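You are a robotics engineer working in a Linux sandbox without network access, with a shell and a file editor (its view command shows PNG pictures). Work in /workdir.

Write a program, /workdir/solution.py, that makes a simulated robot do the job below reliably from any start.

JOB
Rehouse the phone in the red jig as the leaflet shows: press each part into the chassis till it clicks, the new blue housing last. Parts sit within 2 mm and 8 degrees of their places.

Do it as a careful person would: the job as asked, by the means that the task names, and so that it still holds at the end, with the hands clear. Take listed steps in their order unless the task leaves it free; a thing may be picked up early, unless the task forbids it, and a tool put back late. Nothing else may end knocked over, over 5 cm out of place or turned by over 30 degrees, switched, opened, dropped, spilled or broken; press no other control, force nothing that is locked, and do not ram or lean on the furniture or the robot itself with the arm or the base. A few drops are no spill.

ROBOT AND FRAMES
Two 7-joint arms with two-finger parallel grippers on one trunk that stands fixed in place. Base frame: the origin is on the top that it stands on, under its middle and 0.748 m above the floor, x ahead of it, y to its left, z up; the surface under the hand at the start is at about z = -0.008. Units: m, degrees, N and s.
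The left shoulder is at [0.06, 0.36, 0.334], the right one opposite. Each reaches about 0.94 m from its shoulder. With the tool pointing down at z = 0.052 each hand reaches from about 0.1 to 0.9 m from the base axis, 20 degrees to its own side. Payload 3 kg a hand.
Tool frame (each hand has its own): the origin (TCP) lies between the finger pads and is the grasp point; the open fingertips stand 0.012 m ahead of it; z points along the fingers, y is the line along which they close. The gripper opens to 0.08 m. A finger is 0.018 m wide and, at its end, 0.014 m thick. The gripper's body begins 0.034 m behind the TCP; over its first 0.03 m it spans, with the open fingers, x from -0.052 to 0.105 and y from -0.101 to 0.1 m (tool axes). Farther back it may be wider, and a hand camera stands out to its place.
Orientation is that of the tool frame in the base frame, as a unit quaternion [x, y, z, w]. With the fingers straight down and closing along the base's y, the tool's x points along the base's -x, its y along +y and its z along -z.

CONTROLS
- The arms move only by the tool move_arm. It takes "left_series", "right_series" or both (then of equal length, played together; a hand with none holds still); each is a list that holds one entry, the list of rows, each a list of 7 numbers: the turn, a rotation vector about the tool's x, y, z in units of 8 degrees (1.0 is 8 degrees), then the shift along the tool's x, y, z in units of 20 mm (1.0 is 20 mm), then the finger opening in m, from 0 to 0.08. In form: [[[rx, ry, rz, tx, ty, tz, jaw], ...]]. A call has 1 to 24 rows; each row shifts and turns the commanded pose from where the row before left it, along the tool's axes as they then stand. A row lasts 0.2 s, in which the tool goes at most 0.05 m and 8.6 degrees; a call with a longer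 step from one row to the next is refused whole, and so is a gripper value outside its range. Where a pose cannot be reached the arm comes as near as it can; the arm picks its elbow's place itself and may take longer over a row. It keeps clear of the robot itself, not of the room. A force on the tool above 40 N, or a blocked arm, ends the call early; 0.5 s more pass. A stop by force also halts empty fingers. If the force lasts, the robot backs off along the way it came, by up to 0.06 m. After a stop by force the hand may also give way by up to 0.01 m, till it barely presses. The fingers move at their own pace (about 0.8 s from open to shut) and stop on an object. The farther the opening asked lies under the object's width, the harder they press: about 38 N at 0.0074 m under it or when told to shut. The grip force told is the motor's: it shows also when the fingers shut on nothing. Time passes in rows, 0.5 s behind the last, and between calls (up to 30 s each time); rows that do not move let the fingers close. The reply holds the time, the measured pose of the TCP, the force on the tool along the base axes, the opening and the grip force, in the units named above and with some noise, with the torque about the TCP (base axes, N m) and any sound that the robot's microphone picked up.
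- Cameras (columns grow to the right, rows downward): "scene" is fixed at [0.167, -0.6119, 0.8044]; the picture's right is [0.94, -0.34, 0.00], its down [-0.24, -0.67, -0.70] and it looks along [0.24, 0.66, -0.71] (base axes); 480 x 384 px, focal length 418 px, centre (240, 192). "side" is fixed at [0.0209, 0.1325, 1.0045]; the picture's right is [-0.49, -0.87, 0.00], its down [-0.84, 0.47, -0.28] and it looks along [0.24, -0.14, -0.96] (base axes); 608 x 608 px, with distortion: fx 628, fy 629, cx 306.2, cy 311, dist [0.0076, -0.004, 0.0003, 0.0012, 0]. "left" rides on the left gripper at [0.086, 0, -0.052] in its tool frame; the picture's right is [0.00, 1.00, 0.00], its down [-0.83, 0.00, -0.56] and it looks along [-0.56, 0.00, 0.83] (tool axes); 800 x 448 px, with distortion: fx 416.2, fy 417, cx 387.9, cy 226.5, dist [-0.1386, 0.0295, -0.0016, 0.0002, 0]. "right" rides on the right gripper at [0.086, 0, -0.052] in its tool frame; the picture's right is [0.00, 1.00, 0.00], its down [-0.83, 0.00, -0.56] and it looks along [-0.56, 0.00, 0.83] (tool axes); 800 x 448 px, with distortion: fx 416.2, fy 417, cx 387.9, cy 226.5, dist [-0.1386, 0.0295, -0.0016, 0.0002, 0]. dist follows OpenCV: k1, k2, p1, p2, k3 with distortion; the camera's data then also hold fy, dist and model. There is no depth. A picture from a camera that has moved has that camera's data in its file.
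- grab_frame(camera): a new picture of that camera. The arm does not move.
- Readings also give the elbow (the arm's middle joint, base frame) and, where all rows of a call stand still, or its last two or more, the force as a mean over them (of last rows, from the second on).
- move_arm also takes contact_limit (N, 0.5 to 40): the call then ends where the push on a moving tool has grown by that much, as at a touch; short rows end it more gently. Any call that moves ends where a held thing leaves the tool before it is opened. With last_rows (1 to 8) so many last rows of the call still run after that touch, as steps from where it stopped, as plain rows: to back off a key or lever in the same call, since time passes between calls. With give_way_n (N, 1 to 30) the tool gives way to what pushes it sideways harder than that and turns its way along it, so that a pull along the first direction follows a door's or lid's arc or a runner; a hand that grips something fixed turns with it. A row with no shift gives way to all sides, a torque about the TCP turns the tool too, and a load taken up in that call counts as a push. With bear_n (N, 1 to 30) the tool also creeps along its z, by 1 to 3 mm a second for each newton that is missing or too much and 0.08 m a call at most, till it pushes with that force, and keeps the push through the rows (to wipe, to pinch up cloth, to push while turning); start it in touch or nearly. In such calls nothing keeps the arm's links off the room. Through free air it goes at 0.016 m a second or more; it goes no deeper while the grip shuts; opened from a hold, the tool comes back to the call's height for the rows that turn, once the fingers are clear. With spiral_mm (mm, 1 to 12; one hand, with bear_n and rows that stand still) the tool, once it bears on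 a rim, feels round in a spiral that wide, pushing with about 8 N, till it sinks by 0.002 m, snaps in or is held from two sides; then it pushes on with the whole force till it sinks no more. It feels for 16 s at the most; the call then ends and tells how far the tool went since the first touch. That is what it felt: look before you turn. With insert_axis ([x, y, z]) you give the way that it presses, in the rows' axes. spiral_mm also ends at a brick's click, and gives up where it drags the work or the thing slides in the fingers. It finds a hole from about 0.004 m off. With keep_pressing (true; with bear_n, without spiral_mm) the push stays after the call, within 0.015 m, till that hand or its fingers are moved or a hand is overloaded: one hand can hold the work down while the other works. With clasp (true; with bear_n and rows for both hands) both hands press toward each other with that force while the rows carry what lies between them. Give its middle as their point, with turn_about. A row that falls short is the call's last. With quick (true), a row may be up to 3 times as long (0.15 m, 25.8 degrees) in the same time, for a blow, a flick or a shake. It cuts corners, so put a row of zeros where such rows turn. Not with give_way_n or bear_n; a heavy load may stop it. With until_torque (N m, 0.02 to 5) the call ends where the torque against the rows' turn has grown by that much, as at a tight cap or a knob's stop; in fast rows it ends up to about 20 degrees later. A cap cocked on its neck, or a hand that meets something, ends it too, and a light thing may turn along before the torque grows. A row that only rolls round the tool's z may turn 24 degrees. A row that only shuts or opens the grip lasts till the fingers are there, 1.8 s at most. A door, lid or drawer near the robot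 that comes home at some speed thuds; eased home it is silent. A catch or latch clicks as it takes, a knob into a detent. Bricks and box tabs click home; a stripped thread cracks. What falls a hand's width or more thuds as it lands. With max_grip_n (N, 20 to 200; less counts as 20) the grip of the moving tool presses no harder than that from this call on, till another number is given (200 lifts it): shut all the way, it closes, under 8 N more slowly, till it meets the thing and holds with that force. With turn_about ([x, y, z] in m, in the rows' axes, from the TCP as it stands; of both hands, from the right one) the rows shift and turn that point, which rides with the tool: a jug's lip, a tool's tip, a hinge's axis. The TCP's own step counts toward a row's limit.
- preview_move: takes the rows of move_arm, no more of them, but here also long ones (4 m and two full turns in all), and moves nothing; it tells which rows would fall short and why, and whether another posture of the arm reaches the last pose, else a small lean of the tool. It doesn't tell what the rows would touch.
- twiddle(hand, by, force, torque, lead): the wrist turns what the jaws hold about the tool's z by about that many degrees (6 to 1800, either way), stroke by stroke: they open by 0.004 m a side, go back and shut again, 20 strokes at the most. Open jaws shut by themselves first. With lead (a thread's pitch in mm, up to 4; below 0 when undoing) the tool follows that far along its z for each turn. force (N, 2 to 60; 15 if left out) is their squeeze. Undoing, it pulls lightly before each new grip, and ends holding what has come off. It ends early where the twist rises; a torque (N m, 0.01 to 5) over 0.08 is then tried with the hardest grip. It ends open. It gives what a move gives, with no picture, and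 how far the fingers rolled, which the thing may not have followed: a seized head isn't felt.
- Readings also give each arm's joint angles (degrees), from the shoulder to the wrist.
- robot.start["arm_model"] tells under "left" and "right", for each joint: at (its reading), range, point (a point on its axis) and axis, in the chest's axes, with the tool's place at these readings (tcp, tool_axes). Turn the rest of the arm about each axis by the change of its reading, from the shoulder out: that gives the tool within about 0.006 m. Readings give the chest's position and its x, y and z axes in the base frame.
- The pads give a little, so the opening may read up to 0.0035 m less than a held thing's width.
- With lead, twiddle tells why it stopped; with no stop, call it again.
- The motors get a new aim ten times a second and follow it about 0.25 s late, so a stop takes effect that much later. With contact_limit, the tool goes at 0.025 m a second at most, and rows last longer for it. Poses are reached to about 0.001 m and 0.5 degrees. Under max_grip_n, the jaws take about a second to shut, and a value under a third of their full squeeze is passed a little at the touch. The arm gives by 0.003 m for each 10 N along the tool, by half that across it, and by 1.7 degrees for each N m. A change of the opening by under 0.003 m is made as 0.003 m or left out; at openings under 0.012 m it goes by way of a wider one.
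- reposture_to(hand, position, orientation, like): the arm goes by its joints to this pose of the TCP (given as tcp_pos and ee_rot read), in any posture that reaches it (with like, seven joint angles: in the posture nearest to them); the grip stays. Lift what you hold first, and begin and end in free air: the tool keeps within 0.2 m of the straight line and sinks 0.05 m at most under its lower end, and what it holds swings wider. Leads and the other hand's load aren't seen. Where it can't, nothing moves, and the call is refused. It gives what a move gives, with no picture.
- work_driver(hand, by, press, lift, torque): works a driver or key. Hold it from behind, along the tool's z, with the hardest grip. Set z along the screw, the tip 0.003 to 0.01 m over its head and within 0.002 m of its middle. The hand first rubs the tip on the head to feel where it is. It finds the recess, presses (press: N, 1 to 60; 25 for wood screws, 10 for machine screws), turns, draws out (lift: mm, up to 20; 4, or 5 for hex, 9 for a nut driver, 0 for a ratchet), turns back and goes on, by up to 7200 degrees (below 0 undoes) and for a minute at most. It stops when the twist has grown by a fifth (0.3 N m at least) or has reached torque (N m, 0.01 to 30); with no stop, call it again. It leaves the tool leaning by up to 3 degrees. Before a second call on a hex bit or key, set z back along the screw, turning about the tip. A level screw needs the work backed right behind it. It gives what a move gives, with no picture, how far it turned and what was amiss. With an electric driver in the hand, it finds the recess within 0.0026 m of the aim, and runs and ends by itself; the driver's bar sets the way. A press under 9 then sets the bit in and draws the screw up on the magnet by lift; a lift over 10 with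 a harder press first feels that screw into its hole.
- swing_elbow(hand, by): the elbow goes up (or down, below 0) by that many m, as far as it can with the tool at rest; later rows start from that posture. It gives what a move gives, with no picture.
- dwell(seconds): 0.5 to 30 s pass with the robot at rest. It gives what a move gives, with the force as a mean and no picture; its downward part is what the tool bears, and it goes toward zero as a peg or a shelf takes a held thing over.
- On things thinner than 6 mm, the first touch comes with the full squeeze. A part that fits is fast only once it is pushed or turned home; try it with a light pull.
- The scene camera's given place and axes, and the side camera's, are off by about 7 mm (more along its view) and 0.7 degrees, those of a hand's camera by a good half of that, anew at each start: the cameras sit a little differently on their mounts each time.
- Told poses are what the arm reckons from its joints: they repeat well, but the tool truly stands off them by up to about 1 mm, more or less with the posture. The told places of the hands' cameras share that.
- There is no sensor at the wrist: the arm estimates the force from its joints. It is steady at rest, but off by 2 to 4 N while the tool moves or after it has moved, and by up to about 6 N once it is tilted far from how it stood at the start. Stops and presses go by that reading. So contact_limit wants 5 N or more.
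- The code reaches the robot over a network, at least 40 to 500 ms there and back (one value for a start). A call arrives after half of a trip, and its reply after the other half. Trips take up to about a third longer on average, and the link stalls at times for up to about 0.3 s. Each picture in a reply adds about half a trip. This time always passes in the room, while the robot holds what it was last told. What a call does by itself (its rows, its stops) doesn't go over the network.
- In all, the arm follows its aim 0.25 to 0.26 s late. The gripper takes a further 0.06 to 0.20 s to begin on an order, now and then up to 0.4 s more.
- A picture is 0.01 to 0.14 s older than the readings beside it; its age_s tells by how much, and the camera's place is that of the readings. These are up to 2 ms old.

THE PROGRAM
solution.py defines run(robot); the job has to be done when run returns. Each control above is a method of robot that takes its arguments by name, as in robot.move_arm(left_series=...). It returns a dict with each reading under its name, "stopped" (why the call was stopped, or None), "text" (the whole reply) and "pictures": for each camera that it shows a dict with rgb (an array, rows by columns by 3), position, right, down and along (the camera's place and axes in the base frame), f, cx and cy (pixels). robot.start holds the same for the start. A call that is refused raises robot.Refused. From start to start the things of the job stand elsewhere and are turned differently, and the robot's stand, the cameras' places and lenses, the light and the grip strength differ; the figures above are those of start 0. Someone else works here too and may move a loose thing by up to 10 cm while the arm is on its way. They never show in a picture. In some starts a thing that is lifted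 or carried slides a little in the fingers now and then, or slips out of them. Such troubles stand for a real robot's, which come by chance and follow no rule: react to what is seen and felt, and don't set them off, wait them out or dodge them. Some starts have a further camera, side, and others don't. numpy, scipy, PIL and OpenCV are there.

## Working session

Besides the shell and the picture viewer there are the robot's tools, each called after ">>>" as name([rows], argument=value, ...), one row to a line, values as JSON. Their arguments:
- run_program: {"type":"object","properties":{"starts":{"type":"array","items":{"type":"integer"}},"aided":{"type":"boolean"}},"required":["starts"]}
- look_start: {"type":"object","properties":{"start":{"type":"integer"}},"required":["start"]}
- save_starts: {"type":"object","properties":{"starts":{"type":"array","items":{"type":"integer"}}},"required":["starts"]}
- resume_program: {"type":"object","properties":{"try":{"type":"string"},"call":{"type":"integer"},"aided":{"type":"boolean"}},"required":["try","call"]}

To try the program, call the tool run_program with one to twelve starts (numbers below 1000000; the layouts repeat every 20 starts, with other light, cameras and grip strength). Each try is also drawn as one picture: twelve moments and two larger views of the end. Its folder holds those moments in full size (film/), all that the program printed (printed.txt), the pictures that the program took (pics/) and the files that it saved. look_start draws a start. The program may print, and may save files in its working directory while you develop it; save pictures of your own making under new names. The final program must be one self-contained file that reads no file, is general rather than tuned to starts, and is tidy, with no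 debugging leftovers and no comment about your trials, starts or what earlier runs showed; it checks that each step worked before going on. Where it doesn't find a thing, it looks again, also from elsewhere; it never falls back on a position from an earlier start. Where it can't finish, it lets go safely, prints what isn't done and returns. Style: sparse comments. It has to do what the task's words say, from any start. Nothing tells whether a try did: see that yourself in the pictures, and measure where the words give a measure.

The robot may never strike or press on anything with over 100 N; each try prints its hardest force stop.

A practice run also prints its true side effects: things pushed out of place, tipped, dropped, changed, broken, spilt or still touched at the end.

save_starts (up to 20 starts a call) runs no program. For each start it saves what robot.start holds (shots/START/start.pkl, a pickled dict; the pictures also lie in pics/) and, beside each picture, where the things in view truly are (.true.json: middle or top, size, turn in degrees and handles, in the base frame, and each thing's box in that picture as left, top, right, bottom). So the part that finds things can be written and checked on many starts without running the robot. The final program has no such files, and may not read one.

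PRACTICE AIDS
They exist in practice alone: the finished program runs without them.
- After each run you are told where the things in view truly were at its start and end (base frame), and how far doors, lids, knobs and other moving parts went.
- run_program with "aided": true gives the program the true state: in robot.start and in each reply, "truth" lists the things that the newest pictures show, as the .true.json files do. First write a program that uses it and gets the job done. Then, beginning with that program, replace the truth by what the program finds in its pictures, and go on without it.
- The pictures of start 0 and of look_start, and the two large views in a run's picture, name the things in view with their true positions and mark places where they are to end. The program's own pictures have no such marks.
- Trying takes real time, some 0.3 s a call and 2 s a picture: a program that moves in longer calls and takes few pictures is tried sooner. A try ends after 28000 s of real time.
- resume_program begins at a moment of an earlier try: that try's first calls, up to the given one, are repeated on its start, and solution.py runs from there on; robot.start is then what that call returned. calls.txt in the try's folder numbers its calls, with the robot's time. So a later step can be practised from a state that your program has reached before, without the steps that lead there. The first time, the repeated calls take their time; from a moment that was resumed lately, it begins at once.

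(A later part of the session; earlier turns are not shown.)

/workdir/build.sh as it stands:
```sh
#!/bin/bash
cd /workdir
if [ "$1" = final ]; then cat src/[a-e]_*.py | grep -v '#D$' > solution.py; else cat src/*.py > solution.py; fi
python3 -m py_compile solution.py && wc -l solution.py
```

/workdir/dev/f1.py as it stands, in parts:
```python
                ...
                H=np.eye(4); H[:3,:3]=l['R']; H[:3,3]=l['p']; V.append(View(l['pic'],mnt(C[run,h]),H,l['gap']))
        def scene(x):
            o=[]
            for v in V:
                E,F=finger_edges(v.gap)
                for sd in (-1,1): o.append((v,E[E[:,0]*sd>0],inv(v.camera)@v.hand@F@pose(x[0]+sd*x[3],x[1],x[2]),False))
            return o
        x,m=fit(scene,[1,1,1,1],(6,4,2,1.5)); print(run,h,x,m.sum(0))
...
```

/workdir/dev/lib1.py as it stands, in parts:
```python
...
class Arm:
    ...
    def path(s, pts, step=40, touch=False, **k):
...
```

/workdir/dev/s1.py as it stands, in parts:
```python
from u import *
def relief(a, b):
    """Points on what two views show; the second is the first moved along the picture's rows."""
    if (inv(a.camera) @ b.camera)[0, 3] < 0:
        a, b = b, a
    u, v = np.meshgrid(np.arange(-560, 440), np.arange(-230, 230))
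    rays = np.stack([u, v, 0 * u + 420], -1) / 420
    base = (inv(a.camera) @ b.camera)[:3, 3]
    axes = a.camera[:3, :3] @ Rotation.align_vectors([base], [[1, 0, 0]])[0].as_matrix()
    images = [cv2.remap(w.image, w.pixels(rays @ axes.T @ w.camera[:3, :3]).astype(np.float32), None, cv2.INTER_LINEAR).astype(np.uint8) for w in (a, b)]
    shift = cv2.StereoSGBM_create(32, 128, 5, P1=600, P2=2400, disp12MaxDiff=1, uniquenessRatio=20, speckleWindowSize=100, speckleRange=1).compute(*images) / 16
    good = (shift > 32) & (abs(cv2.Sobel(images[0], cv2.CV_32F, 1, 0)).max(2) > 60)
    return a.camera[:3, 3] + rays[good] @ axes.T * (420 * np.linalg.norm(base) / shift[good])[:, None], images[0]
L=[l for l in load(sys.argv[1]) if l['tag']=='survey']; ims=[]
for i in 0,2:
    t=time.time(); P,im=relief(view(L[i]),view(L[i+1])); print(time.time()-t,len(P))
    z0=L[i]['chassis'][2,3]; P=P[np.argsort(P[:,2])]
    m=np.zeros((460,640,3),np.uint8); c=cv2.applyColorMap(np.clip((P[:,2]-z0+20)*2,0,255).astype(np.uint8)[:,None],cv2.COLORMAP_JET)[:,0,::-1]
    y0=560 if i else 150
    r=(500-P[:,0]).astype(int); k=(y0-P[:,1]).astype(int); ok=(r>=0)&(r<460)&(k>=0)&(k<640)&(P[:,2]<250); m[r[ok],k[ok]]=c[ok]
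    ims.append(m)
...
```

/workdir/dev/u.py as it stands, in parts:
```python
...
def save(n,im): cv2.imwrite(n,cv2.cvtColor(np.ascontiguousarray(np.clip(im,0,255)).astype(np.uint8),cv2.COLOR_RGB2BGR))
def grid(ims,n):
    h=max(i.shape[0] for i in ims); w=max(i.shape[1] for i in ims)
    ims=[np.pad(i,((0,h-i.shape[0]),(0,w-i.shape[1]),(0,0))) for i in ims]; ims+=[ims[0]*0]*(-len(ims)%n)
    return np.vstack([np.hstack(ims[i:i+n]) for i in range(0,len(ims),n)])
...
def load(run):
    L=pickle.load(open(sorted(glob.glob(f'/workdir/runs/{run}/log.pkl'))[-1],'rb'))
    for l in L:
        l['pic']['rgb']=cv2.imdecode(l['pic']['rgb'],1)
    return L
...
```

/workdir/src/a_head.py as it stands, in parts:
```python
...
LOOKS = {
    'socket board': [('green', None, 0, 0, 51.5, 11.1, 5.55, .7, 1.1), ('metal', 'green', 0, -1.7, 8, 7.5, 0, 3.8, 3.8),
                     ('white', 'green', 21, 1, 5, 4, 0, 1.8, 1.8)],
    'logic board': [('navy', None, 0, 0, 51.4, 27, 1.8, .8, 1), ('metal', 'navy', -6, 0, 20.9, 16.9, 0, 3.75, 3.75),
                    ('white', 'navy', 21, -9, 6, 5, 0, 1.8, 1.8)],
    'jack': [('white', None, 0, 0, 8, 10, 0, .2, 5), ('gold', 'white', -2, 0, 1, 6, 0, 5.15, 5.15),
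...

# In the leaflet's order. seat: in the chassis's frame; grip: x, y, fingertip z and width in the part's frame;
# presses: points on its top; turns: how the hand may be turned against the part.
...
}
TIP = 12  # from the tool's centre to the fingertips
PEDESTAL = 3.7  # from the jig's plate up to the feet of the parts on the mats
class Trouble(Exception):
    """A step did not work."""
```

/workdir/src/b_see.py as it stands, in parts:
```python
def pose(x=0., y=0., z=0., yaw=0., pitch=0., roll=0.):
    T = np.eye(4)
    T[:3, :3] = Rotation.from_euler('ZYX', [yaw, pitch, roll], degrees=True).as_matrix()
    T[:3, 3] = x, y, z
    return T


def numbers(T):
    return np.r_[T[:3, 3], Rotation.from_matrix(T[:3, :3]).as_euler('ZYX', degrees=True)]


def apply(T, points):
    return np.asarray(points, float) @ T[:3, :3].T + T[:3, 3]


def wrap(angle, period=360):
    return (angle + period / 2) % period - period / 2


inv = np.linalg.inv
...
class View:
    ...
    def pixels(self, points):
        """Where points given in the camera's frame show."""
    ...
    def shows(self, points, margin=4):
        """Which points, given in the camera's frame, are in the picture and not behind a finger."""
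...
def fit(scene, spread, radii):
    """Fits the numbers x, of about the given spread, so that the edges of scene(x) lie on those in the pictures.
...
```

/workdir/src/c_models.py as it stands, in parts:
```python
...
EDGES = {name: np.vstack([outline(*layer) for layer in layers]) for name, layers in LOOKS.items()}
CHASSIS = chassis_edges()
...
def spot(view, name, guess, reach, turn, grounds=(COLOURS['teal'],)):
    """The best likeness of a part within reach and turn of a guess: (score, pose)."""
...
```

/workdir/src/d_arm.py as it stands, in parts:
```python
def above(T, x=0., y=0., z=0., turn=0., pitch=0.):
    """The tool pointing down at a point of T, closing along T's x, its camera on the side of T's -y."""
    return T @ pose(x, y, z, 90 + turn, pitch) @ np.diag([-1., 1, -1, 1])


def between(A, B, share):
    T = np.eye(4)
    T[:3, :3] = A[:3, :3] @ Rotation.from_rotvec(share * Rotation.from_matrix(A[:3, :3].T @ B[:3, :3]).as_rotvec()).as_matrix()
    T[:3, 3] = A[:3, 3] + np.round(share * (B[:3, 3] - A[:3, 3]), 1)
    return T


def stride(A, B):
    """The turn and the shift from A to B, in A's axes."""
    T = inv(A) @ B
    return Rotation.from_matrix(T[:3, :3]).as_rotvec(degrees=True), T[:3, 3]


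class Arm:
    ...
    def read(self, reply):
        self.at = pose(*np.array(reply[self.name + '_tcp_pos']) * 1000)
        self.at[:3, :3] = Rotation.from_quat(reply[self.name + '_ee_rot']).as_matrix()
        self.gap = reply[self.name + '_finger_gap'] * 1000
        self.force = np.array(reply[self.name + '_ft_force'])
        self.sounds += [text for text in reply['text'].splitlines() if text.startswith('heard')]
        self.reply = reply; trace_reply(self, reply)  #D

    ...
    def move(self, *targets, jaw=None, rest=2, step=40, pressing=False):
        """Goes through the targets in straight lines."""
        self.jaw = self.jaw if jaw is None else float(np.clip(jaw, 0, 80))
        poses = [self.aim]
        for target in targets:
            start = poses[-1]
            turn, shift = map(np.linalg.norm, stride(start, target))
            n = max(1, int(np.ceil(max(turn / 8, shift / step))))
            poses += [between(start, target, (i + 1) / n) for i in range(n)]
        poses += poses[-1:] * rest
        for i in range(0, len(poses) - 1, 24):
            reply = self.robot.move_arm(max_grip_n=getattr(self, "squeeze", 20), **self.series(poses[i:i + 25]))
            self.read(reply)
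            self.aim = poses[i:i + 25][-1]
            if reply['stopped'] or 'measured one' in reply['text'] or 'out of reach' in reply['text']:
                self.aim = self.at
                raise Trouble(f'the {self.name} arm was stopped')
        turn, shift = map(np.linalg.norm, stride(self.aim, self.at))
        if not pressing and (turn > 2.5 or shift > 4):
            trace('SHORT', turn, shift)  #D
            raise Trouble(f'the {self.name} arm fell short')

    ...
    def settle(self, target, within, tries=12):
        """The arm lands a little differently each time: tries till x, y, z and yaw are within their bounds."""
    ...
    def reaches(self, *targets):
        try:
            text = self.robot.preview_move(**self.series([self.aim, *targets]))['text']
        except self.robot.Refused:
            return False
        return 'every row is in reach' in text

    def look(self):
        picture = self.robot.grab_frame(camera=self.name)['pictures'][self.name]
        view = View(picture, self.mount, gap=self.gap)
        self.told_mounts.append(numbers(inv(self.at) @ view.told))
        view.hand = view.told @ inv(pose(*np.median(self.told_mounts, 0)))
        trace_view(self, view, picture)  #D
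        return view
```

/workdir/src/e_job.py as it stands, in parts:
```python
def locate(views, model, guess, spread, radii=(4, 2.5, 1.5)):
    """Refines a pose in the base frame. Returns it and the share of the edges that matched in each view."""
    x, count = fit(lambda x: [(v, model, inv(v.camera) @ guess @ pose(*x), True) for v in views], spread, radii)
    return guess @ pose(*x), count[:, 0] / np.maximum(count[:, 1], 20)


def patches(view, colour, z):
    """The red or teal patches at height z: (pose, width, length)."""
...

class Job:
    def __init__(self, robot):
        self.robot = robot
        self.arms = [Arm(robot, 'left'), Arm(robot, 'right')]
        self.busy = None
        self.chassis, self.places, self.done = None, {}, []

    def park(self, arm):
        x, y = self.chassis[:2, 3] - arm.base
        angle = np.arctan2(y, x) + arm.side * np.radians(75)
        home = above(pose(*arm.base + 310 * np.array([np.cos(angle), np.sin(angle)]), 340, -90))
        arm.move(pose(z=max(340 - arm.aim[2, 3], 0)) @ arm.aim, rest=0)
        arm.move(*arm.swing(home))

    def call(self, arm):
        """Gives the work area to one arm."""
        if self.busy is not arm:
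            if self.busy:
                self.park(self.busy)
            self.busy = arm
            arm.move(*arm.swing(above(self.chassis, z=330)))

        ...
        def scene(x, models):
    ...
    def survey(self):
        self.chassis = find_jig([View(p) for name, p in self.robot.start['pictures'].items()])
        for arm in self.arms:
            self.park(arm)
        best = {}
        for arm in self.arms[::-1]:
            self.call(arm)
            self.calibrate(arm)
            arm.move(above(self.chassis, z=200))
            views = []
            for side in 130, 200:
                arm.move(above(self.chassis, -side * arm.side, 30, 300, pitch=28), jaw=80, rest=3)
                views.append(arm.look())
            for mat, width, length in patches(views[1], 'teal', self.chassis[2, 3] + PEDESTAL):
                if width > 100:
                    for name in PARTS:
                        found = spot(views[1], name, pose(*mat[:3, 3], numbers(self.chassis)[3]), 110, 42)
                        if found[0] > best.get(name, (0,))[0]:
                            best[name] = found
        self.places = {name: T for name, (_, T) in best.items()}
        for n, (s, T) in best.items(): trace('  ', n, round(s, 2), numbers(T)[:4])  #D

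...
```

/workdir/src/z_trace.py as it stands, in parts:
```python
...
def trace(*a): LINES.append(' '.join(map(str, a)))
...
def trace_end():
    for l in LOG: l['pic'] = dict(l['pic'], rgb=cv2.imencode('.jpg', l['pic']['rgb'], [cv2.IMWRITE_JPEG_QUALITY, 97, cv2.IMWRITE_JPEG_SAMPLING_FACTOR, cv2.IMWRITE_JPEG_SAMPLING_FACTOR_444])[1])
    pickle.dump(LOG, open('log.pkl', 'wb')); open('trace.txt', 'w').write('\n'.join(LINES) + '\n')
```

View /workdir/v/a.png

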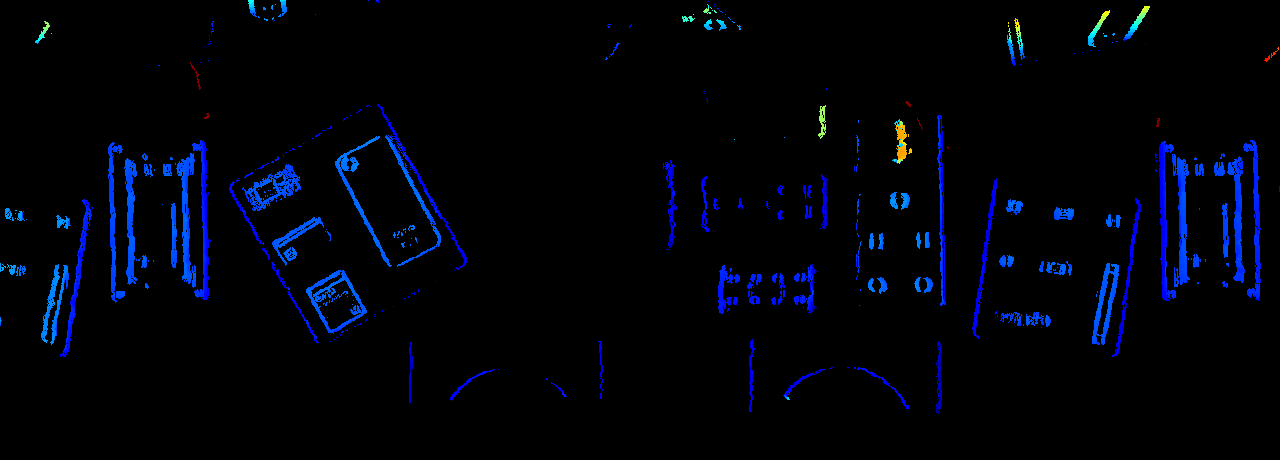

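```bash
cd /workdir && cp -r src src_old1 && python3 - <<'EOF'
import re
s=open('src/a_head.py').read()
i=s.index("# In the leaflet's order"); j=s.index("TIP = 12")
s=s[:i]+'''# In the leaflet's order. seat: in the chassis's frame; grip: where the fingertips go, in the part's frame;
# jaws: the gripped width for each turn of the hand against the part; presses: points on its top.
Part = namedtuple('Part', 'seat grip jaws presses')


def boxy(width, length=None):
    return {turn: size for turn, size in zip((-180, -90, 0, 90, 180), (width, length) * 3) if size}


def circular(width):
    return dict.fromkeys(range(-90, 91, 5), width)


PARTS = {
    'socket board': Part((0, -52.7, 2.95), (0, -1.7, 1.6), boxy(8.8, 7.5), [(0, -1.7, 4)]),
    'logic board': Part((0, 30.57, 2.95), (-6, 0, 1.7), boxy(21, 17), [(-2, 0, 3.8)]),
    'earpiece': Part((0, 51.12, 2.95), (0, 0, 1.6), boxy(14, 10), [(0, 0, 4.5)]),
    'jack': Part((17, 51.12, 2.95), (0, 0, 2.6), boxy(8, 10), [(1, 0, 5)]),
    'camera': Part((-17, 51.12, 2.95), (0, 0, 4.7), circular(8.4), [(0, 0, 6.8)]),
    'motor': Part((-20.75, -40.07, 2.95), (0, 0, 1.6), circular(10), [(0, 0, 4)]),
    'loudspeaker': Part((.3, -40.07, 2.95), (0, 0, 2.2), boxy(28, 10), [(0, 0, 4.8)]),
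    'link strip': Part((21, -15.1, 2.95), (0, 0, 1.5), boxy(9), [(0, 0, 3.8), (3, 35, 3.8), (4, -40, 3.8)]),
    'battery': Part((-5.7, -9, 2.95), (0, 0, 3), boxy(40, 48), [(0, 0, 5.7)]),
    'shield': Part((0, 30.57, 3.2), (0, 0, 2.2), boxy(51.4, 27), [(0, 0, 5)]),
    'housing': Part((0, 0, 2.6), (0, 0, 3.5), boxy(58), [(0, 0, 8.4)]),
}
'''+s[j:]
open('src/a_head.py','w').write(s)
s=open('src/d_arm.py').read()
s=s.replace('max_grip_n=getattr(self, "squeeze", 20), ','max_grip_n=20, ')
open('src/d_arm.py','w').write(s)
s=open('src/e_job.py').read()
s=s.replace('''class Job:
''','''def relief(a, b):
    """Points on what two views show that were taken side by side."""
    if (inv(a.camera) @ b.camera)[0, 3] < 0:
        a, b = b, a
    u, v = np.meshgrid(np.arange(-560, 440), np.arange(-230, 230))
    base = (inv(a.camera) @ b.camera)[:3, 3]
    axes = a.camera[:3, :3] @ Rotation.from_rotvec(np.cross([1, 0, 0], base / base[0])).as_matrix()
    rays = np.stack([u / 420, v / 420, np.ones(u.shape)], -1) @ axes.T
    images = [cv2.remap(view.image, view.pixels(rays @ view.camera[:3, :3]).astype(np.float32), None,
                        cv2.INTER_LINEAR).astype(np.uint8) for view in (a, b)]
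    shift = cv2.StereoSGBM_create(32, 128, 5, P1=600, P2=2400, disp12MaxDiff=1, uniquenessRatio=20,
                                  speckleWindowSize=100, speckleRange=1).compute(*images) / 16
    good = (shift > 32) & (abs(cv2.Sobel(images[0], cv2.CV_32F, 1, 0)).max(2) > 60)
    points = a.camera[:3, 3] + rays[good] * (420 * base[0] / shift[good])[:, None]
    return points[a.shows(apply(inv(a.camera), points)) & b.shows(apply(inv(b.camera), points))]


class Job:
''')
s=s.replace("self.chassis, self.places, self.done = None, {}, []","self.chassis, self.places, self.done = None, {}, []\n        self.obstacles = np.zeros((0, 3))")
i=s.index("            for mat, width, length in patches(views[1]")
s=s[:i]+'''            points = relief(*views)
            self.obstacles = np.vstack([self.obstacles, points[abs(points[:, 2] - self.chassis[2, 3] - 70) < 35]])
            yaw = numbers(self.chassis)[3]
            for mat, width, length in patches(views[1], 'teal', self.chassis[2, 3] + PEDESTAL):
                if width > 100:
                    mat = pose(*mat[:3, 3], yaw + wrap(numbers(mat)[3] - yaw, 90))
                    for name in PARTS:
                        found = spot(views[1], name, mat, 110, 0 if name == 'motor' else 20)
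                        if found[0] > best.get(name, (0,))[0]:
                            best[name] = found
        self.places = {name: T for name, (_, T) in best.items()}
        for n, (s, T) in best.items(): trace('  spot', n, round(s, 2), numbers(T)[:4])  #D

    def crowding(self, hand):
        """How far the things around reach into the room that the gripper's body and its camera need."""
        x, y, z = apply(inv(hand), self.obstacles).T
        depth = np.maximum(np.minimum(30 - abs(x), 108 - abs(y)), np.minimum(55 - abs(x - 55), 60 - abs(y)))
        return np.sort(np.r_[np.zeros(30), np.minimum(depth, -28 - z)])[-30:].mean()

    def choose(self, name, place, spent):
        """Calls an arm that can take a part from its place to its seat. Returns it and the hand's turn."""
        part = PARTS[name]
        options = []
        for arm in self.arms:
            for turn in part.jaws:
                hands = [above(T, *part.grip, turn) @ pose(z=-TIP) for T in (place, self.chassis @ pose(*part.seat))]
                spans = [np.linalg.norm(hand[:2, 3] - arm.base) for hand in hands]
                cost = sum(map(self.crowding, hands)) + abs(turn) / 40 + .5 * (arm is not self.busy)
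                cost += max(340 - min(spans), 0) / 20 + max(max(spans) - 750, 0) / 3 + 2 * spent.count((arm, np.sign(turn)))
                options.append((cost, arm, turn, hands))
        for cost, arm, turn, (grip, seat) in sorted(options, key=lambda option: option[0]):
            self.call(arm)
            if arm.reaches(above(self.chassis, z=110), pose(z=90) @ grip, grip, pose(z=60) @ seat, seat):
                trace('  choose', arm.name, turn, round(cost, 1))  #D
                return arm, turn
            trace('  noreach', arm.name, turn, round(cost, 1))  #D
        raise Trouble('it is out of reach')

    def sight(self, arm, name, place, turn):
        """Measures a lying part from high and from low; leaves the hand over it."""
        part = PARTS[name]
        grip = above(np.eye(4), *part.grip, turn) @ pose(z=-TIP)
        arm.move(above(self.chassis, z=110), place @ grip @ pose(z=-90), jaw=part.jaws[turn] + 16, rest=3)
        views = [arm.look()]
        score, found = spot(views[0], name, place, 25, 0 if name == 'motor' else 15)
        old = place  #D
        place, share = locate(views, EDGES[name], found, [1, 1, .01, 4])
        trace('  high', round(score, 2), numbers(inv(old) @ place)[:4], share)  #D
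        if score < .45 or share[0] < .3:
            raise Trouble('it is not where it was')
        arm.move(place @ grip @ pose(10, 0, -12))
        views.append(arm.look())
        place, share = locate(views, EDGES[name], place, [1, 1, 1, 2])
        trace('  sight', numbers(place)[:4], share, 'z over jig %.2f' % (place[2, 3] - self.chassis[2, 3]))  #D
        return place

    def pick(self, arm, name, place, turn):
        """Grips and lifts a part. Returns its pose in the tool's frame."""
        width = PARTS[name].jaws[turn]
        grip = above(place, *PARTS[name].grip, turn) @ pose(z=-TIP)
        arm.move(pose(z=6) @ grip, rest=0)
        arm.grip(max(width + 4, 13))
        arm.move(grip, step=3, rest=1)
        arm.settle(grip, [.6, .6, .25, 1], 5)
        before = arm.at
        arm.grip(width - 8)
        trace('  grip gap %.1f' % arm.gap, arm.force, stride(grip, arm.at)[1])  #D
        held = inv(between(before, arm.at, .5)) @ place
        arm.move(pose(z=4) @ arm.aim, pose(z=22) @ arm.aim, step=10)
        if abs(arm.gap - width + 1) > 2.5:
            raise Trouble('the fingers did not hold it')
        held, share = self.check_hold(arm.look(), name, held)
        return held

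    def check_hold(self, view, name, held):
        """Refines a held part's pose across the line of sight, which is all that one picture tells well."""
        T = inv(view.camera) @ view.hand @ held
        sight = inv(T)[:3, 3] / np.linalg.norm(T[:3, 3])
        level = np.cross(sight, [0, 0, 1]) / np.hypot(*sight[:2])
        across = np.array([level, np.cross(sight, level)])
        x, count = fit(lambda x: [(view, EDGES[name], T @ pose(*x[:2] @ across, x[2]), True)], [.5, .5, 1], (5, 3, 2, 1.5))
        trace('  held', x[:2] @ across, x[2:], count[:, 0] / count[:, 1])  #D
        return held @ pose(*x[:2] @ across, x[2]), count[0, 0] / max(count[0, 1], 20)

    def insert(self, arm, name, held, turn):
        part = PARTS[name]
        size = max(LOOKS[name][0][4:6]) / 2
        aside = {'housing': 85, 'battery': 40, 'link strip': 40}.get(name, 0) * -arm.side
        arm.move(above(self.chassis, 0, 0, 70, turn) @ pose(-5, -aside), step=25, rest=3)
        view = arm.look()
        self.track(view)
        self.check_hold(view, name, held)  #D
        seat = self.chassis @ pose(*part.seat) @ inv(held)
        arm.sounds.clear()
        arm.move(pose(z=20) @ seat, pose(z=8) @ seat, pose(z=4) @ seat, step=20, rest=1)
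        arm.settle(pose(z=4) @ seat, [.4, .4, 1, np.degrees(.4 / size)], 6)
        arm.move(pose(z=-1.9) @ arm.aim, rest=1)
        trace('  down', numbers(inv(self.chassis @ pose(*part.seat)) @ arm.at @ held), arm.force)  #D
        arm.grip(max(part.jaws[turn] + 4, 13))
        arm.move(pose(z=14) @ arm.aim, step=7, rest=0)

    def track(self, view):
        """The chassis has some play in the jig."""
        found, share = locate([view], CHASSIS, self.chassis, [1, 1, 1, .5], (5, 3, 2, 1.5))
        trace('  chassis', numbers(inv(self.chassis) @ found)[:4], share)  #D
        if share[0] > .4:
            self.chassis = found

    def inspect(self, arm, name, lift):
        arm.move(above(self.chassis, 0, 5 + max(PARTS[name].seat[1], 0) * .8, 70), jaw=50)
        view = arm.look()
        self.track(view)
        seat = self.chassis @ pose(*PARTS[name].seat)
        found, share = locate([view], EDGES[name], seat @ pose(z=lift), [1, 1, 1e-4, 3], (6, 4, 2.5, 1.5))
        trace('  inspect', numbers(inv(seat) @ found)[:4], share)  #D
        return found

    def press(self, arm, name, spot):
        point = above(self.chassis @ pose(*PARTS[name].seat), *spot) @ pose(z=-TIP)
        arm.move(pose(z=20) @ point, pose(z=5) @ point, jaw=0, rest=0)
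        arm.grip(0)
        log = []  #D
        for depth in 1, 3, 4.5, 6, 7, 8, 9, 10, 11, 12:
            arm.move(pose(z=-depth) @ point, step=1.5, rest=0, pressing=True)
            log.append((round(arm.at[2, 3] - point[2, 3], 1), arm.force[2]))  #D
            if arm.sounds or arm.force[2] > 31:
                break
        trace('  press', ' '.join('/'.join('%.1f' % v for v in l) for l in log), arm.sounds)  #D
        arm.move(pose(z=3) @ point, pose(z=6) @ point, pose(z=10) @ point, step=4, rest=0)
        return bool(arm.sounds)

    def install(self, name, spent):
        arm, turn = self.choose(name, self.places[name], spent)
        place = self.sight(arm, name, self.places[name], turn)
        held = self.pick(arm, name, place, turn)
        self.insert(arm, name, held, turn)
        self.inspect(arm, name, 1)
        for point in PARTS[name].presses:
            if self.press(arm, name, point):
                self.done.append(name)
                break
        self.inspect(arm, name, 0)

    def work(self):
        self.survey()
        for name in PARTS:
            trace('==', name, self.busy.reply['clock'])  #D
            try:
                self.install(name, [])
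            except Trouble as trouble:
                trace('TROUBLE', trouble)  #D
                arm = self.busy
                arm.look()
                arm.move(pose(z=60) @ arm.aim, jaw=80, pressing=True)
                arm.move(above(self.chassis, -100 * -arm.side, 30, 250, pitch=28), pressing=True)
                arm.look()
        self.park(self.busy)
        trace('MISSING', [name for name in PARTS if name not in self.done])  #D


def run(robot):
    try:  #D
        Job(robot).work()
    finally:  #D
        trace_end()  #D
'''
s=s.replace('''    x, count = fit(lambda x: [(v, model, inv(v.camera) @ guess @ pose(*x), True) for v in views], spread, radii)
    return guess @ pose(*x), count''','''    def scene(x):
        drifts = np.r_[x[4:], 0, 0, 0].reshape(-1, 3)
        return [(v, model, inv(v.camera) @ pose(*drift) @ guess @ pose(*x[:4]), True) for v, drift in zip(views, drifts)]

    x, count = fit(scene, spread + [.05] * 3 * (len(views) - 1), radii)
    return guess @ pose(*x[:4]), count''')
open('src/e_job.py','w').write(s)
EOF
./build.sh
```

```text
693 solution.py
```

>>> run_program(starts=[20,21])

```text
start 20: the program crashed; ended at 380 s after 251 calls; force stops 2, the hardest at 40 N; side effects: none; picture: runs/019_start20/film.png
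truly, at the start (base frame, m): blue logic board middle [0.3, -0.16, 0.009], turned -104.0 degrees; green socket board middle [0.242, 0.191, 0.009], turned -85.0 degrees; square camera middle [0.351, 0.222, 0.011], turned -87.0 degrees; gold earpiece middle [0.353, 0.172, 0.009], turned -89.0 degrees; white headphone jack middle [0.356, 0.122, 0.01], turned -84.0 degrees; round vibration motor middle [0.296, 0.219, 0.009], turned -86.0 degrees; long loudspeaker middle [0.299, 0.169, 0.01], turned -88.0 degrees; orange link strip middle [0.273, 0.113, 0.009], turned -90.0 degrees; black board shield middle [0.241, -0.149, 0.01], turned -99.0 degrees; small phone battery middle [0.174, -0.136, 0.01], turned -101.0 degrees; new blue housing middle [0.216, -0.24, 0.011], turned -103.0 degrees; phone leaflet middle [0.529, 0.156, 0.127], turned -80.0 degrees; blue charging board middle [0.339, 0.316, 0.036], turned -84.0 degrees; stripped phone chassis middle [0.287, 0.001, 0.007], turned -84.0 degrees; large parts mat middle [0.225, -0.195, 0.004], turned -101.0 degrees; small parts mat middle [0.299, 0.169, 0.001], turned -87.0 degrees
truly, at the end (base frame, m): blue logic board middle [0.3, -0.16, 0.009], turned -103.0 degrees; green socket board middle [0.235, -0.004, 0.009], turned -84.0 degrees; square camera middle [0.351, 0.222, 0.011], turned -87.0 degrees; gold earpiece middle [0.338, 0.006, 0.01], turned -84.0 degrees; white headphone jack middle [0.339, -0.011, 0.009], turned -85.0 degrees; round vibration motor middle [0.296, 0.219, 0.009], turned -86.0 degrees; long loudspeaker middle [0.299, 0.169, 0.01], turned -88.0 degrees; orange link strip middle [0.274, 0.113, 0.009], turned -90.0 degrees; black board shield middle [0.242, -0.149, 0.01], turned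 -99.0 degrees; small phone battery middle [0.277, 0.006, 0.009], turned -84.0 degrees; new blue housing middle [0.218, -0.238, 0.011], turned -103.0 degrees; stripped phone chassis middle [0.287, 0.001, 0.007], turned -84.0 degrees; large parts mat middle [0.225, -0.195, 0.004], turned -101.0 degrees; phone leaflet middle [0.529, 0.156, 0.127], turned -80.0 degrees; small parts mat middle [0.299, 0.169, 0.001], turned -87.0 degrees
Traceback (most recent call last):
  File "solution.py", line 676, in run
    Job(robot).work()
    ~~~~~~~~~~~~~~~^^
  File "solution.py", line 670, in work
    self.park(self.busy)
    ~~~~~~~~~^^^^^^^^^^^
  File "solution.py", line 466, in park
    arm.move(pose(z=max(340 - arm.aim[2, 3], 0)) @ arm.aim, rest=0)
    ~~~~~~~~^^^^^^^^^^^^^^^^^^^^^^^^^^^^^^^^^^^^^^^^^^^^^^^^^^^^^^^
  File "solution.py", line 361, in move
    raise Trouble(f'the {self.name} arm fell short')
<run_path>.Trouble: the left arm fell short

start 21: the program ran to its end; ended at 561 s after 429 calls; force stops 1, the hardest at 46 N; side effects: none; picture: runs/019_start21/film.png
truly, at the start (base frame, m): blue logic board middle [0.287, -0.114, 0.005], turned -66.0 degrees; green socket board middle [0.304, 0.208, 0.005], turned -99.0 degrees; square camera middle [0.417, 0.211, 0.007], turned -101.0 degrees; gold earpiece middle [0.407, 0.162, 0.005], turned -103.0 degrees; white headphone jack middle [0.397, 0.113, 0.006], turned -98.0 degrees; round vibration motor middle [0.363, 0.222, 0.005], turned -100.0 degrees; long loudspeaker middle [0.353, 0.173, 0.006], turned -102.0 degrees; orange link strip middle [0.315, 0.125, 0.005], turned -104.0 degrees; black board shield middle [0.233, -0.14, 0.006], turned -61.0 degrees; small phone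 battery middle [0.172, -0.171, 0.006], turned -63.0 degrees; new blue housing middle [0.268, -0.228, 0.007], turned -65.0 degrees; phone leaflet middle [0.592, 0.02, 0.123], turned -86.0 degrees; blue charging board middle [0.349, 0.328, 0.032], turned -85.0 degrees; large parts mat middle [0.248, -0.187, 0.0], turned -63.0 degrees; small parts mat middle [0.353, 0.173, -0.003], turned -101.0 degrees; stripped phone chassis middle [0.295, 0.013, 0.003], turned -85.0 degrees
truly, at the end (base frame, m): blue logic board middle [0.326, 0.016, 0.005], turned -85.0 degrees; green socket board middle [0.243, 0.008, 0.005], turned -85.0 degrees; square camera middle [0.417, 0.211, 0.007], turned -101.0 degrees; gold earpiece middle [0.346, 0.017, 0.005], turned -85.0 degrees; white headphone jack middle [0.347, 0.0, 0.005], turned -85.0 degrees; round vibration motor middle [0.253, 0.03, 0.005], turned -84.0 degrees; long loudspeaker middle [0.255, 0.009, 0.005], turned -84.0 degrees; orange link strip middle [0.282, -0.009, 0.005], turned -85.0 degrees; black board shield middle [0.326, 0.016, 0.006], turned -84.0 degrees; small phone battery middle [0.286, 0.018, 0.005], turned -85.0 degrees; new blue housing middle [0.295, 0.013, 0.007], turned -85.0 degrees; white sleeve middle [0.369, 0.466, 0.02], turned -85.0 degrees; blue charging board middle [0.349, 0.328, 0.032], turned -85.0 degrees; black top panel middle [0.279, 0.458, -0.005], turned -85.0 degrees; silver torch lens middle [0.291, 0.324, 0.008], turned -85.0 degrees; blue port bung middle [0.25, 0.343, 0.008], turned -85.0 degrees
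```

```bash
cd /workdir; for r in $(ls runs | tail -2); do echo $r; grep -E "==|choose|noreach|sight|grip gap|down|press|TROUBLE|MISSING|stopped" runs/$r/trace.txt | sed -E 's/ +/ /g' | cut -c1-170; done
```

```text
019_start20
== socket board 53.4
 choose right 0 0.5
 sight [242.43 190.7 6.86 -84.9 ] [0.88 0.53] z over jig 3.29
 grip gap 7.7 [-2.2 -1.1 11. ] [-0.71 0.59 -0.84]
 down [-0.52 0.13 2.18 -0.04 0. -0.17] [0.2 1. 2.1]
 press 1.8/8.1 0.9/12.5 ['heard: snap']
== logic board 111.2
 choose left 0 0.5
 sight [ 300.28 -160.33 7.19 -103.61] [0.94 0.95] z over jig 3.84
 grip gap 20.1 [-1.2 1.6 5.5] [-0.52 -0.39 -1.11]
 >> 143.3 ['stopped in row 5 (left hand): the held thing left the tool; the commanded pose is now the measured one'] [-0.2 1.1 -1.1]
TROUBLE the left arm was stopped
== earpiece 147.9
 choose left 0 0.0
 sight [353.42 171.73 7.43 -88.87] [0.91 0.91] z over jig 4.08
 grip gap 13.0 [-1.7 -0.4 0.3] [-0.39 0.26 0.13]
 down [-0.14 0.48 2.07 -0.12 -0.11 -0.12] [0.1 2.2 0.4]
 >> 181.4 ['stopped in row 5 (left hand): the force on the tool passed its limit at 40 N (the readings are from after the stop); the commanded pose is now the measured on
TROUBLE the left arm was stopped
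== jack 186.0
 choose left 0 0.0
 sight [356.06 121.87 7.41 -83.56] [0.96 1. ] z over jig 3.61
 grip gap 6.8 [ 1.3 1.1 -0.4] [-0.54 -0.03 0.11]
 down [ 0.51 0.26 3.11 -0.04 -0.36 0.21] [-0.5 1.3 4.2]
 press 2.0/8.2 1.8/14.1 0.4/12.9 ['heard: snap']
 >> 225.6 ['stopped in row 2 (left hand): the force on the tool passed its limit at 40 N (the readings are from after the stop); the commanded pose is now the measured on
TROUBLE the left arm was stopped
== camera 230.1
 choose left 0 0.0
 sight [ 270.72 -235.43 8.14 -105.53] [0.38 0.16] z over jig 4.67
 grip gap 0.0 [-1.5 -1.5 4.6] [-0.63 -0.84 -2.26]
TROUBLE the fingers did not hold it
== motor 255.1
 choose right 0 0.5
TROUBLE the right arm fell short
== loudspeaker 277.3
 choose right 0 0.0
TROUBLE the right arm fell short
== link strip 286.0
 choose right 0 0.0
TROUBLE the right arm fell short
== battery 296.8
 choose left 0 0.5
 sight [ 173.99 -136.06 6.72 -100.52] [0.99 0.98] z over jig 3.25
 grip gap 39.1 [ 1. 1.6 -0.3] [-0.08 0.18 0.62]
 down [-0.28 0.17 1.86 0.05 -0.23 -0.05] [-0.2 1.2 -2. ]
 press 1.3/8.6 1.2/15.7 1.2/22.3 1.0/22.6 0.3/3.6 ['heard: snap']
TROUBLE the left arm fell short
== shield 361.2
 choose left 0 0.0
TROUBLE the left arm fell short
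== housing 369.9
 noreach left 0 0.0
 noreach left -180 4.5
 noreach left 180 4.5
TROUBLE the left arm fell short
019_start21
== socket board 50.7
 choose right 0 0.5
 sight [303.64 207.69 3.7 -99.32] [0.86 0.64] z over jig 4.03
 grip gap 8.0 [-1.6 -1.4 3.6] [ 0.06 0.03 -0.4 ]
 down [ 0.05 0.3 2.48 -0.17 0.17 -0. ] [-0.1 0.1 -0.3]
 >> 104.5 ['heard: snap', 'stopped in row 4 (right hand): the force on the tool passed its limit at 46 N (the readings are from after the stop); the commanded pose is now
TROUBLE the right arm was stopped
== logic board 108.9
 choose right 0 0.1
 sight [ 286.83 -114.13 3.28 -66.42] [0.92 0.89] z over jig 3.88
 grip gap 20.0 [ 1. -1.6 4.5] [-0.16 0.18 -0.82]
 down [-0.03 0.22 2.08 -0.01 -0.02 -0.18] [-1.4 -1.4 1.2]
 press 1.7/6.5 1.6/11.9 0.2/15.5 ['heard: snap']
== earpiece 153.5
 choose right 0 0.0
 sight [ 407.04 161.51 3.07 -103.31] [0.84 0.99] z over jig 3.33
 grip gap 13.0 [ 0.1 0. -1.2] [0.55 0.38 0.47]
 down [-0.37 0.25 2.31 -0.13 -0.1 0.09] [-0.9 -2. 3.2]
 press 0.4/5.6 ['heard: snap']
== jack 189.1
 choose right 0 0.0
 sight [396.77 112.47 3.66 -98.04] [0.81 1. ] z over jig 4.17
 grip gap 7.0 [-0.7 0.1 -0.8] [-0.44 -0.11 0.26]
 down [-0.15 -0.57 2.67 0.23 0.01 -0.1 ] [-4. -2.7 3.8]
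 press 1.5/9.2 1.3/14.8 0.1/17.2 ['heard: snap']
== camera 233.5
 choose left 0 0.5
 sight [ 308.44 -191.2 5.29 -89.14] [0.43 0.54] z over jig 5.94
 grip gap 0.0 [0.4 0.9 8.5] [ 0.96 -1.09 -1.31]
TROUBLE the fingers did not hold it
== motor 267.5
 choose left -10 0.6
 sight [ 362.42 222.06 3.85 -101.31] [1. 0.89] z over jig 4.51
 grip gap 8.5 [-0.9 -0.7 -0.1] [-0.04 -0.16 0.15]
 down [-0.3 -0.07 3.09 -0.15 -0.46 0.09] [-0.6 0.9 6. ]
 press 0.2/6.7 ['heard: snap']
== loudspeaker 313.6
 choose left 0 0.0
 sight [ 353. 172.86 3.33 -102.25] [0.96 0.9 ] z over jig 3.56
 grip gap 27.1 [0.1 0. 0. ] [0.17 0.31 0.53]
 down [-0.47 -0.32 2.79 -0.07 -0.2 0.16] [-0.1 0.7 2.5]
 press 1.0/8.9 0.0/12.9 ['heard: snap']
== link strip 359.1
 choose left 0 0.0
 sight [ 315.23 125.09 3.4 -104.27] [0.74 0.76] z over jig 3.72
 grip gap 8.3 [-0.2 -0.8 -0.5] [ 0.78 -0.29 0.1 ]
 down [ 0.08 -0.23 1.91 0.11 0.05 0.14] [0.3 1.4 2.4]
 press 1.2/9.7 0.3/14.0 ['heard: snap']
== battery 402.2
 choose left 0 0.0
 sight [ 171.84 -171.51 3.28 -63.4 ] [0.99 0.97] z over jig 3.32
 grip gap 39.1 [-0.4 -0.4 -0.5] [ 0.35 -0.38 0.98]
 down [ 0.25 -0.75 2.88 -0.07 0. 0. ] [ 0. -0.5 4.1]
 press 0.7/5.8 -0.6/8.8 ['heard: snap']
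== shield 451.2
 choose left 0 0.0
 sight [ 233.67 -140.7 3.33 -61.53] [0.98 0.99] z over jig 3.31
 grip gap 50.8 [ 0.4 -0.1 -0.1] [ 0.23 -0.68 0.93]
 down [-0.08 -0.77 1.92 0.17 -0.01 -0.16] [ 1.6 0.7 -0.1]
 press 1.4/6.0 1.2/11.8 0.2/16.0 ['heard: snap']
== housing 497.5
 choose left 0 0.0
 sight [ 269.06 -226.68 3.36 -65.22] [0.78 0.81] z over jig 2.99
 grip gap 57.4 [-0.8 -0.4 -0.3] [1.06 0.47 1.16]
 down [-0.37 -1.03 1.77 0.16 0.01 -0.21] [-0.3 -0.6 -0.5]
 press -2.0/0.1 -2.3/5.7 -2.4/8.7 -2.5/11.6 -2.7/14.6 -2.7/17.5 -2.8/20.2 -3.8/20.2 ['heard: snap']
MISSING ['socket board', 'camera']
```

```bash
cd /workdir && for r in $(ls runs | tail -2); do echo $r; grep -E "==|SHORT|spot|high|calib" runs/$r/trace.txt | sed -E 's/ +/ /g' | cut -c1-190 | tr '\n' ';' | sed 's/==/\n==/g'; done; python3 - <<'EOF'
import sys; sys.path.insert(0,'dev')
from u import *
ims=[]
for r in '019_start20','019_start21':
    L=load(r); ims+=[[l for l in L if l['tag']=='survey'][3]['pic']['rgb'][::-1,::-1]]
L=load('019_start20'); ims+=[l['pic']['rgb'][::-1,::-1] for l in L if l['tag']=='work'][:1]+[l['pic']['rgb'][::-1,::-1] for l in L if l['tag']=='sight' and l['name']=='logic board'][1:]
save('v/a.png',grid(ims,2))
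EOF
```

```text
019_start20
calib right [-1.64 1.22 1.52 0.14 0.13 -0.31] [286.48 1.42 3.08 -84.2 0. 0. ] [-0.09 0.15 0.13 0. 0. 0.02] [1. 1. 0.9 0.99 0.48 0.48];calib left [ 2.5 -0.33 3.32 -0.3 0.02 0.12] [286.75 1.64 3.57 -84.15 0. 0. ] [-0.06 0.01 0.04 -0. 0.01 0.01] [1. 1. 1. 1. 0.48 0.48]; spot socket board 0.76 [242.92 191.67 7.27 -86.73]; spot logic board 0.86 [ 300.15 -159.64 6.78 -105.44]; spot earpiece 0.67 [353.32 172.66 7.27 -86.73]; spot jack 0.93 [356.06 123.25 7.27 -86.73]; spot camera 0.77 [ 269.25 -233.97 6.78 -120.44]; spot motor 0.86 [294.69 220.79 6.78 -86.73]; spot loudspeaker 0.82 [298.44 169.52 7.27 -86.73]; spot link strip 0.81 [274.21 114.69 7.27 -90.73]; spot battery 0.93 [ 175.32 -134.12 7.27 -100.49]; spot shield 0.82 [ 240.37 -148.57 6.78 -100.44]; spot housing 0.71 [ 216.49 -239.04 6.78 -103.29];
== socket board 53.4; high 0.64 [ 1.01 -0.71 -0. 1.84] [0.9];
== logic board 111.2; high 0.8 [0.43 0.58 0. 1.86] [0.95];
== earpiece 147.9; high 0.77 [ 0.75 0.13 0. -1.85] [0.91];
== jack 186.0; high 0.92 [1.38 0.08 0. 3.22] [0.96];
== camera 230.1; high 0.58 [ 0.93 2.54 0. 12.69] [0.46];
== motor 255.1; high 0.88 [ 2.14 1.29 -0. 0. ] [1.];SHORT 0.3222195414864145 4.153311931459054;
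== loudspeaker 277.3;SHORT 0.379990545880411 4.082891132518763;
== link strip 286.0; high 0.88 [ 1.47 -0.34 -0. 0.91] [0.72];SHORT 0.4977055751726981 4.223742416388628;
== battery 296.8; high 0.89 [ 1.86 -1.11 -0. -0.01] [0.99];SHORT 0.15182806075619526 6.331666447310771;
== shield 361.2;SHORT 0.4250767579014019 6.811754546370621;
== housing 369.9;SHORT 0.34452006258330614 6.700746227100457;SHORT 0.31298398450844184 6.020797289396185;019_start21
calib right [ 0.48 -2.12 0.18 -0.19 0.19 -0.21] [294.65 12.94 -0.51 -84.79 0. 0. ] [ 0.01 0.25 0.04 0. -0. 0.02] [1. 1. 1. 0.98 0.4 0.48];calib left [ 0.57 2.99 -2.94 0.27 0.02 0.39] [294.71 13.23 -0.33 -84.8 0. 0. ] [ 0.07 0.05 0.14 0. -0. 0. ] [0.99 1. 1. 1. 0.49 0.48]; spot socket board 0.72 [ 304.21 207.81 3.19 -101.31]; spot logic board 0.83 [ 286.91 -113.03 3.19 -63.43]; spot earpiece 0.68 [ 406.48 162.25 3.19 -101.31]; spot jack 0.92 [ 396.61 113.29 3.19 -101.31]; spot camera 0.81 [ 307.39 -191.41 3.19 -73.43]; spot motor 0.84 [ 362.12 221.26 3.37 -101.31]; spot loudspeaker 0.77 [ 352.41 172.72 3.37 -101.31]; spot link strip 0.83 [ 314.59 124.9 3.37 -105.31]; spot battery 0.89 [ 171.59 -170.99 3.19 -63.43]; spot shield 0.79 [ 232.35 -140.49 3.19 -63.43]; spot housing 0.73 [ 268.18 -228.04 3.19 -66.29];
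== socket board 50.7; high 0.61 [ 0.28 -0.23 0. 2.02] [0.85];
== logic board 108.9; high 0.79 [ 0.83 -0.45 0. -2.99] [0.92];
== earpiece 153.5; high 0.75 [ 0.4 0.63 0. -1.86] [0.84];
== jack 189.1; high 0.92 [0.67 0.68 0. 3.08] [0.82];
== camera 233.5; high 0.57 [ -0.22 2.32 0. -16.28] [0.38];
== motor 267.5; high 0.87 [-0.79 0.35 -0. 0. ] [1.];
== loudspeaker 313.6; high 0.74 [-0.16 0.45 0. -0.9 ] [0.95];
== link strip 359.1; high 0.85 [-0.18 0.48 -0. 1.03] [0.74];
== battery 402.2; high 0.88 [ 0.67 0.04 0. -0.03] [0.98];
== shield 451.2; high 0.74 [ 0.86 1.18 -0. 2. ] [0.98];
== housing 497.5; high 0.62 [-0.69 1.46 -0. 1.2 ] [0.84];
```

View /workdir/v/a.png

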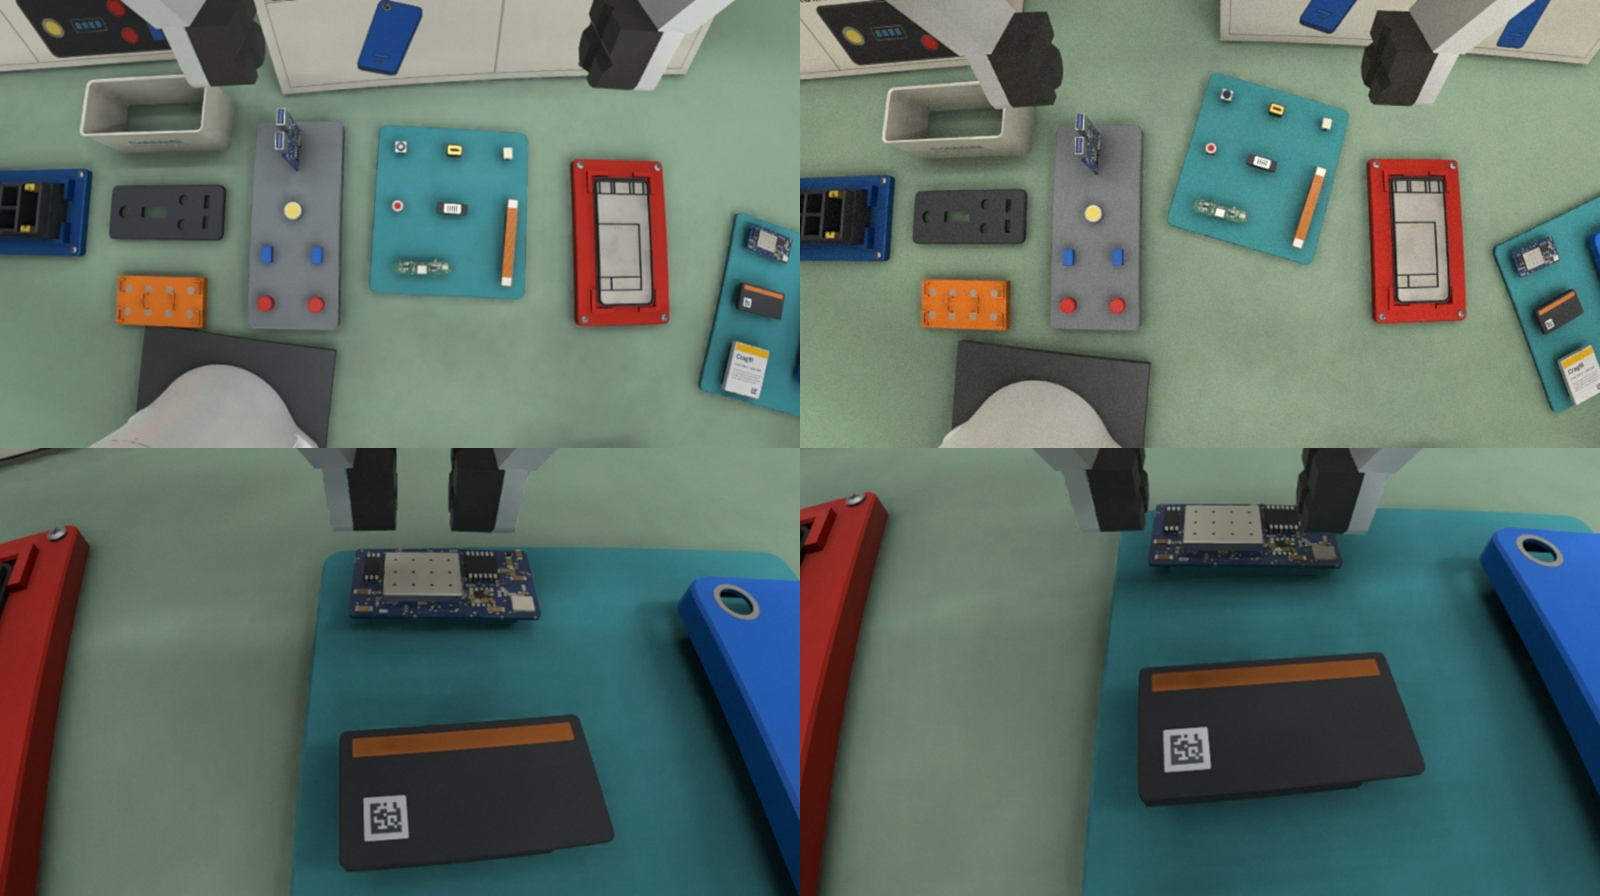

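```bash
cd /workdir && grep -h ">>" runs/019_start2?/trace.txt | grep -v "\['heard: snap'\]" | cut -c1-420; awk '($2>214 && $2<228) || ($2>176 && $2<183) || ($2>345&&$2<358)' runs/019_start20/calls.txt | tr '\n' ';'; ls runs/019_start20; grep -B3 -A6 "^== motor" runs/019_start20/trace.txt | cut -c1-150
```

```text
   >> 143.3 ['stopped in row 5 (left hand): the held thing left the tool; the commanded pose is now the measured one'] [-0.2  1.1 -1.1]
   >> 181.4 ['stopped in row 5 (left hand): the force on the tool passed its limit at 40 N (the readings are from after the stop); the commanded pose is now the measured one'] [ 0.9  1.9 -1.1]
   >> 225.6 ['stopped in row 2 (left hand): the force on the tool passed its limit at 40 N (the readings are from after the stop); the commanded pose is now the measured one'] [-1.7  1.2  0.8]
   >> 104.5 ['heard: snap', 'stopped in row 4 (right hand): the force on the tool passed its limit at 46 N (the readings are from after the stop); the commanded pose is now the measured one'] [-0.3 -2.  -0.1]
108 177.5 s move_arm;109 178.5 s move_arm;110 179.6 s move_arm;111 181.4 s move_arm;112 181.8 s grab_frame;136 214.7 s move_arm;137 216.4 s move_arm;138 216.7 s grab_frame;139 218.2 s move_arm;140 219.3 s move_arm;141 220.4 s move_arm;142 222.1 s move_arm;143 223.3 s move_arm;144 224.4 s move_arm;145 225.6 s move_arm;146 225.9 s grab_frame;147 227.8 s move_arm;224 345.5 s move_arm;225 346.6 s move_arm;226 347.7 s move_arm;227 349.4 s move_arm;228 350.7 s move_arm;229 351.8 s move_arm;230 352.9 s move_arm;231 354.5 s move_arm;232 356.6 s move_arm;233 357.1 s grab_frame;calls.txt
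film
film.png
log.pkl
pics
printed.txt
solution.py
trace.txt
   settle 4 [-0.03  0.35  2.66  0.01  0.03 -0.23]
  grip gap 0.0 [-1.5 -1.5  4.6] [-0.63 -0.84 -2.26]
TROUBLE the fingers did not hold it
== motor 255.1
  choose right 0 0.5
  high 0.88 [ 2.14  1.29 -0.    0.  ] [1.]
SHORT 0.3222195414864145 4.153311931459054
TROUBLE the right arm fell short
== loudspeaker 277.3
  choose right 0 0.0
```

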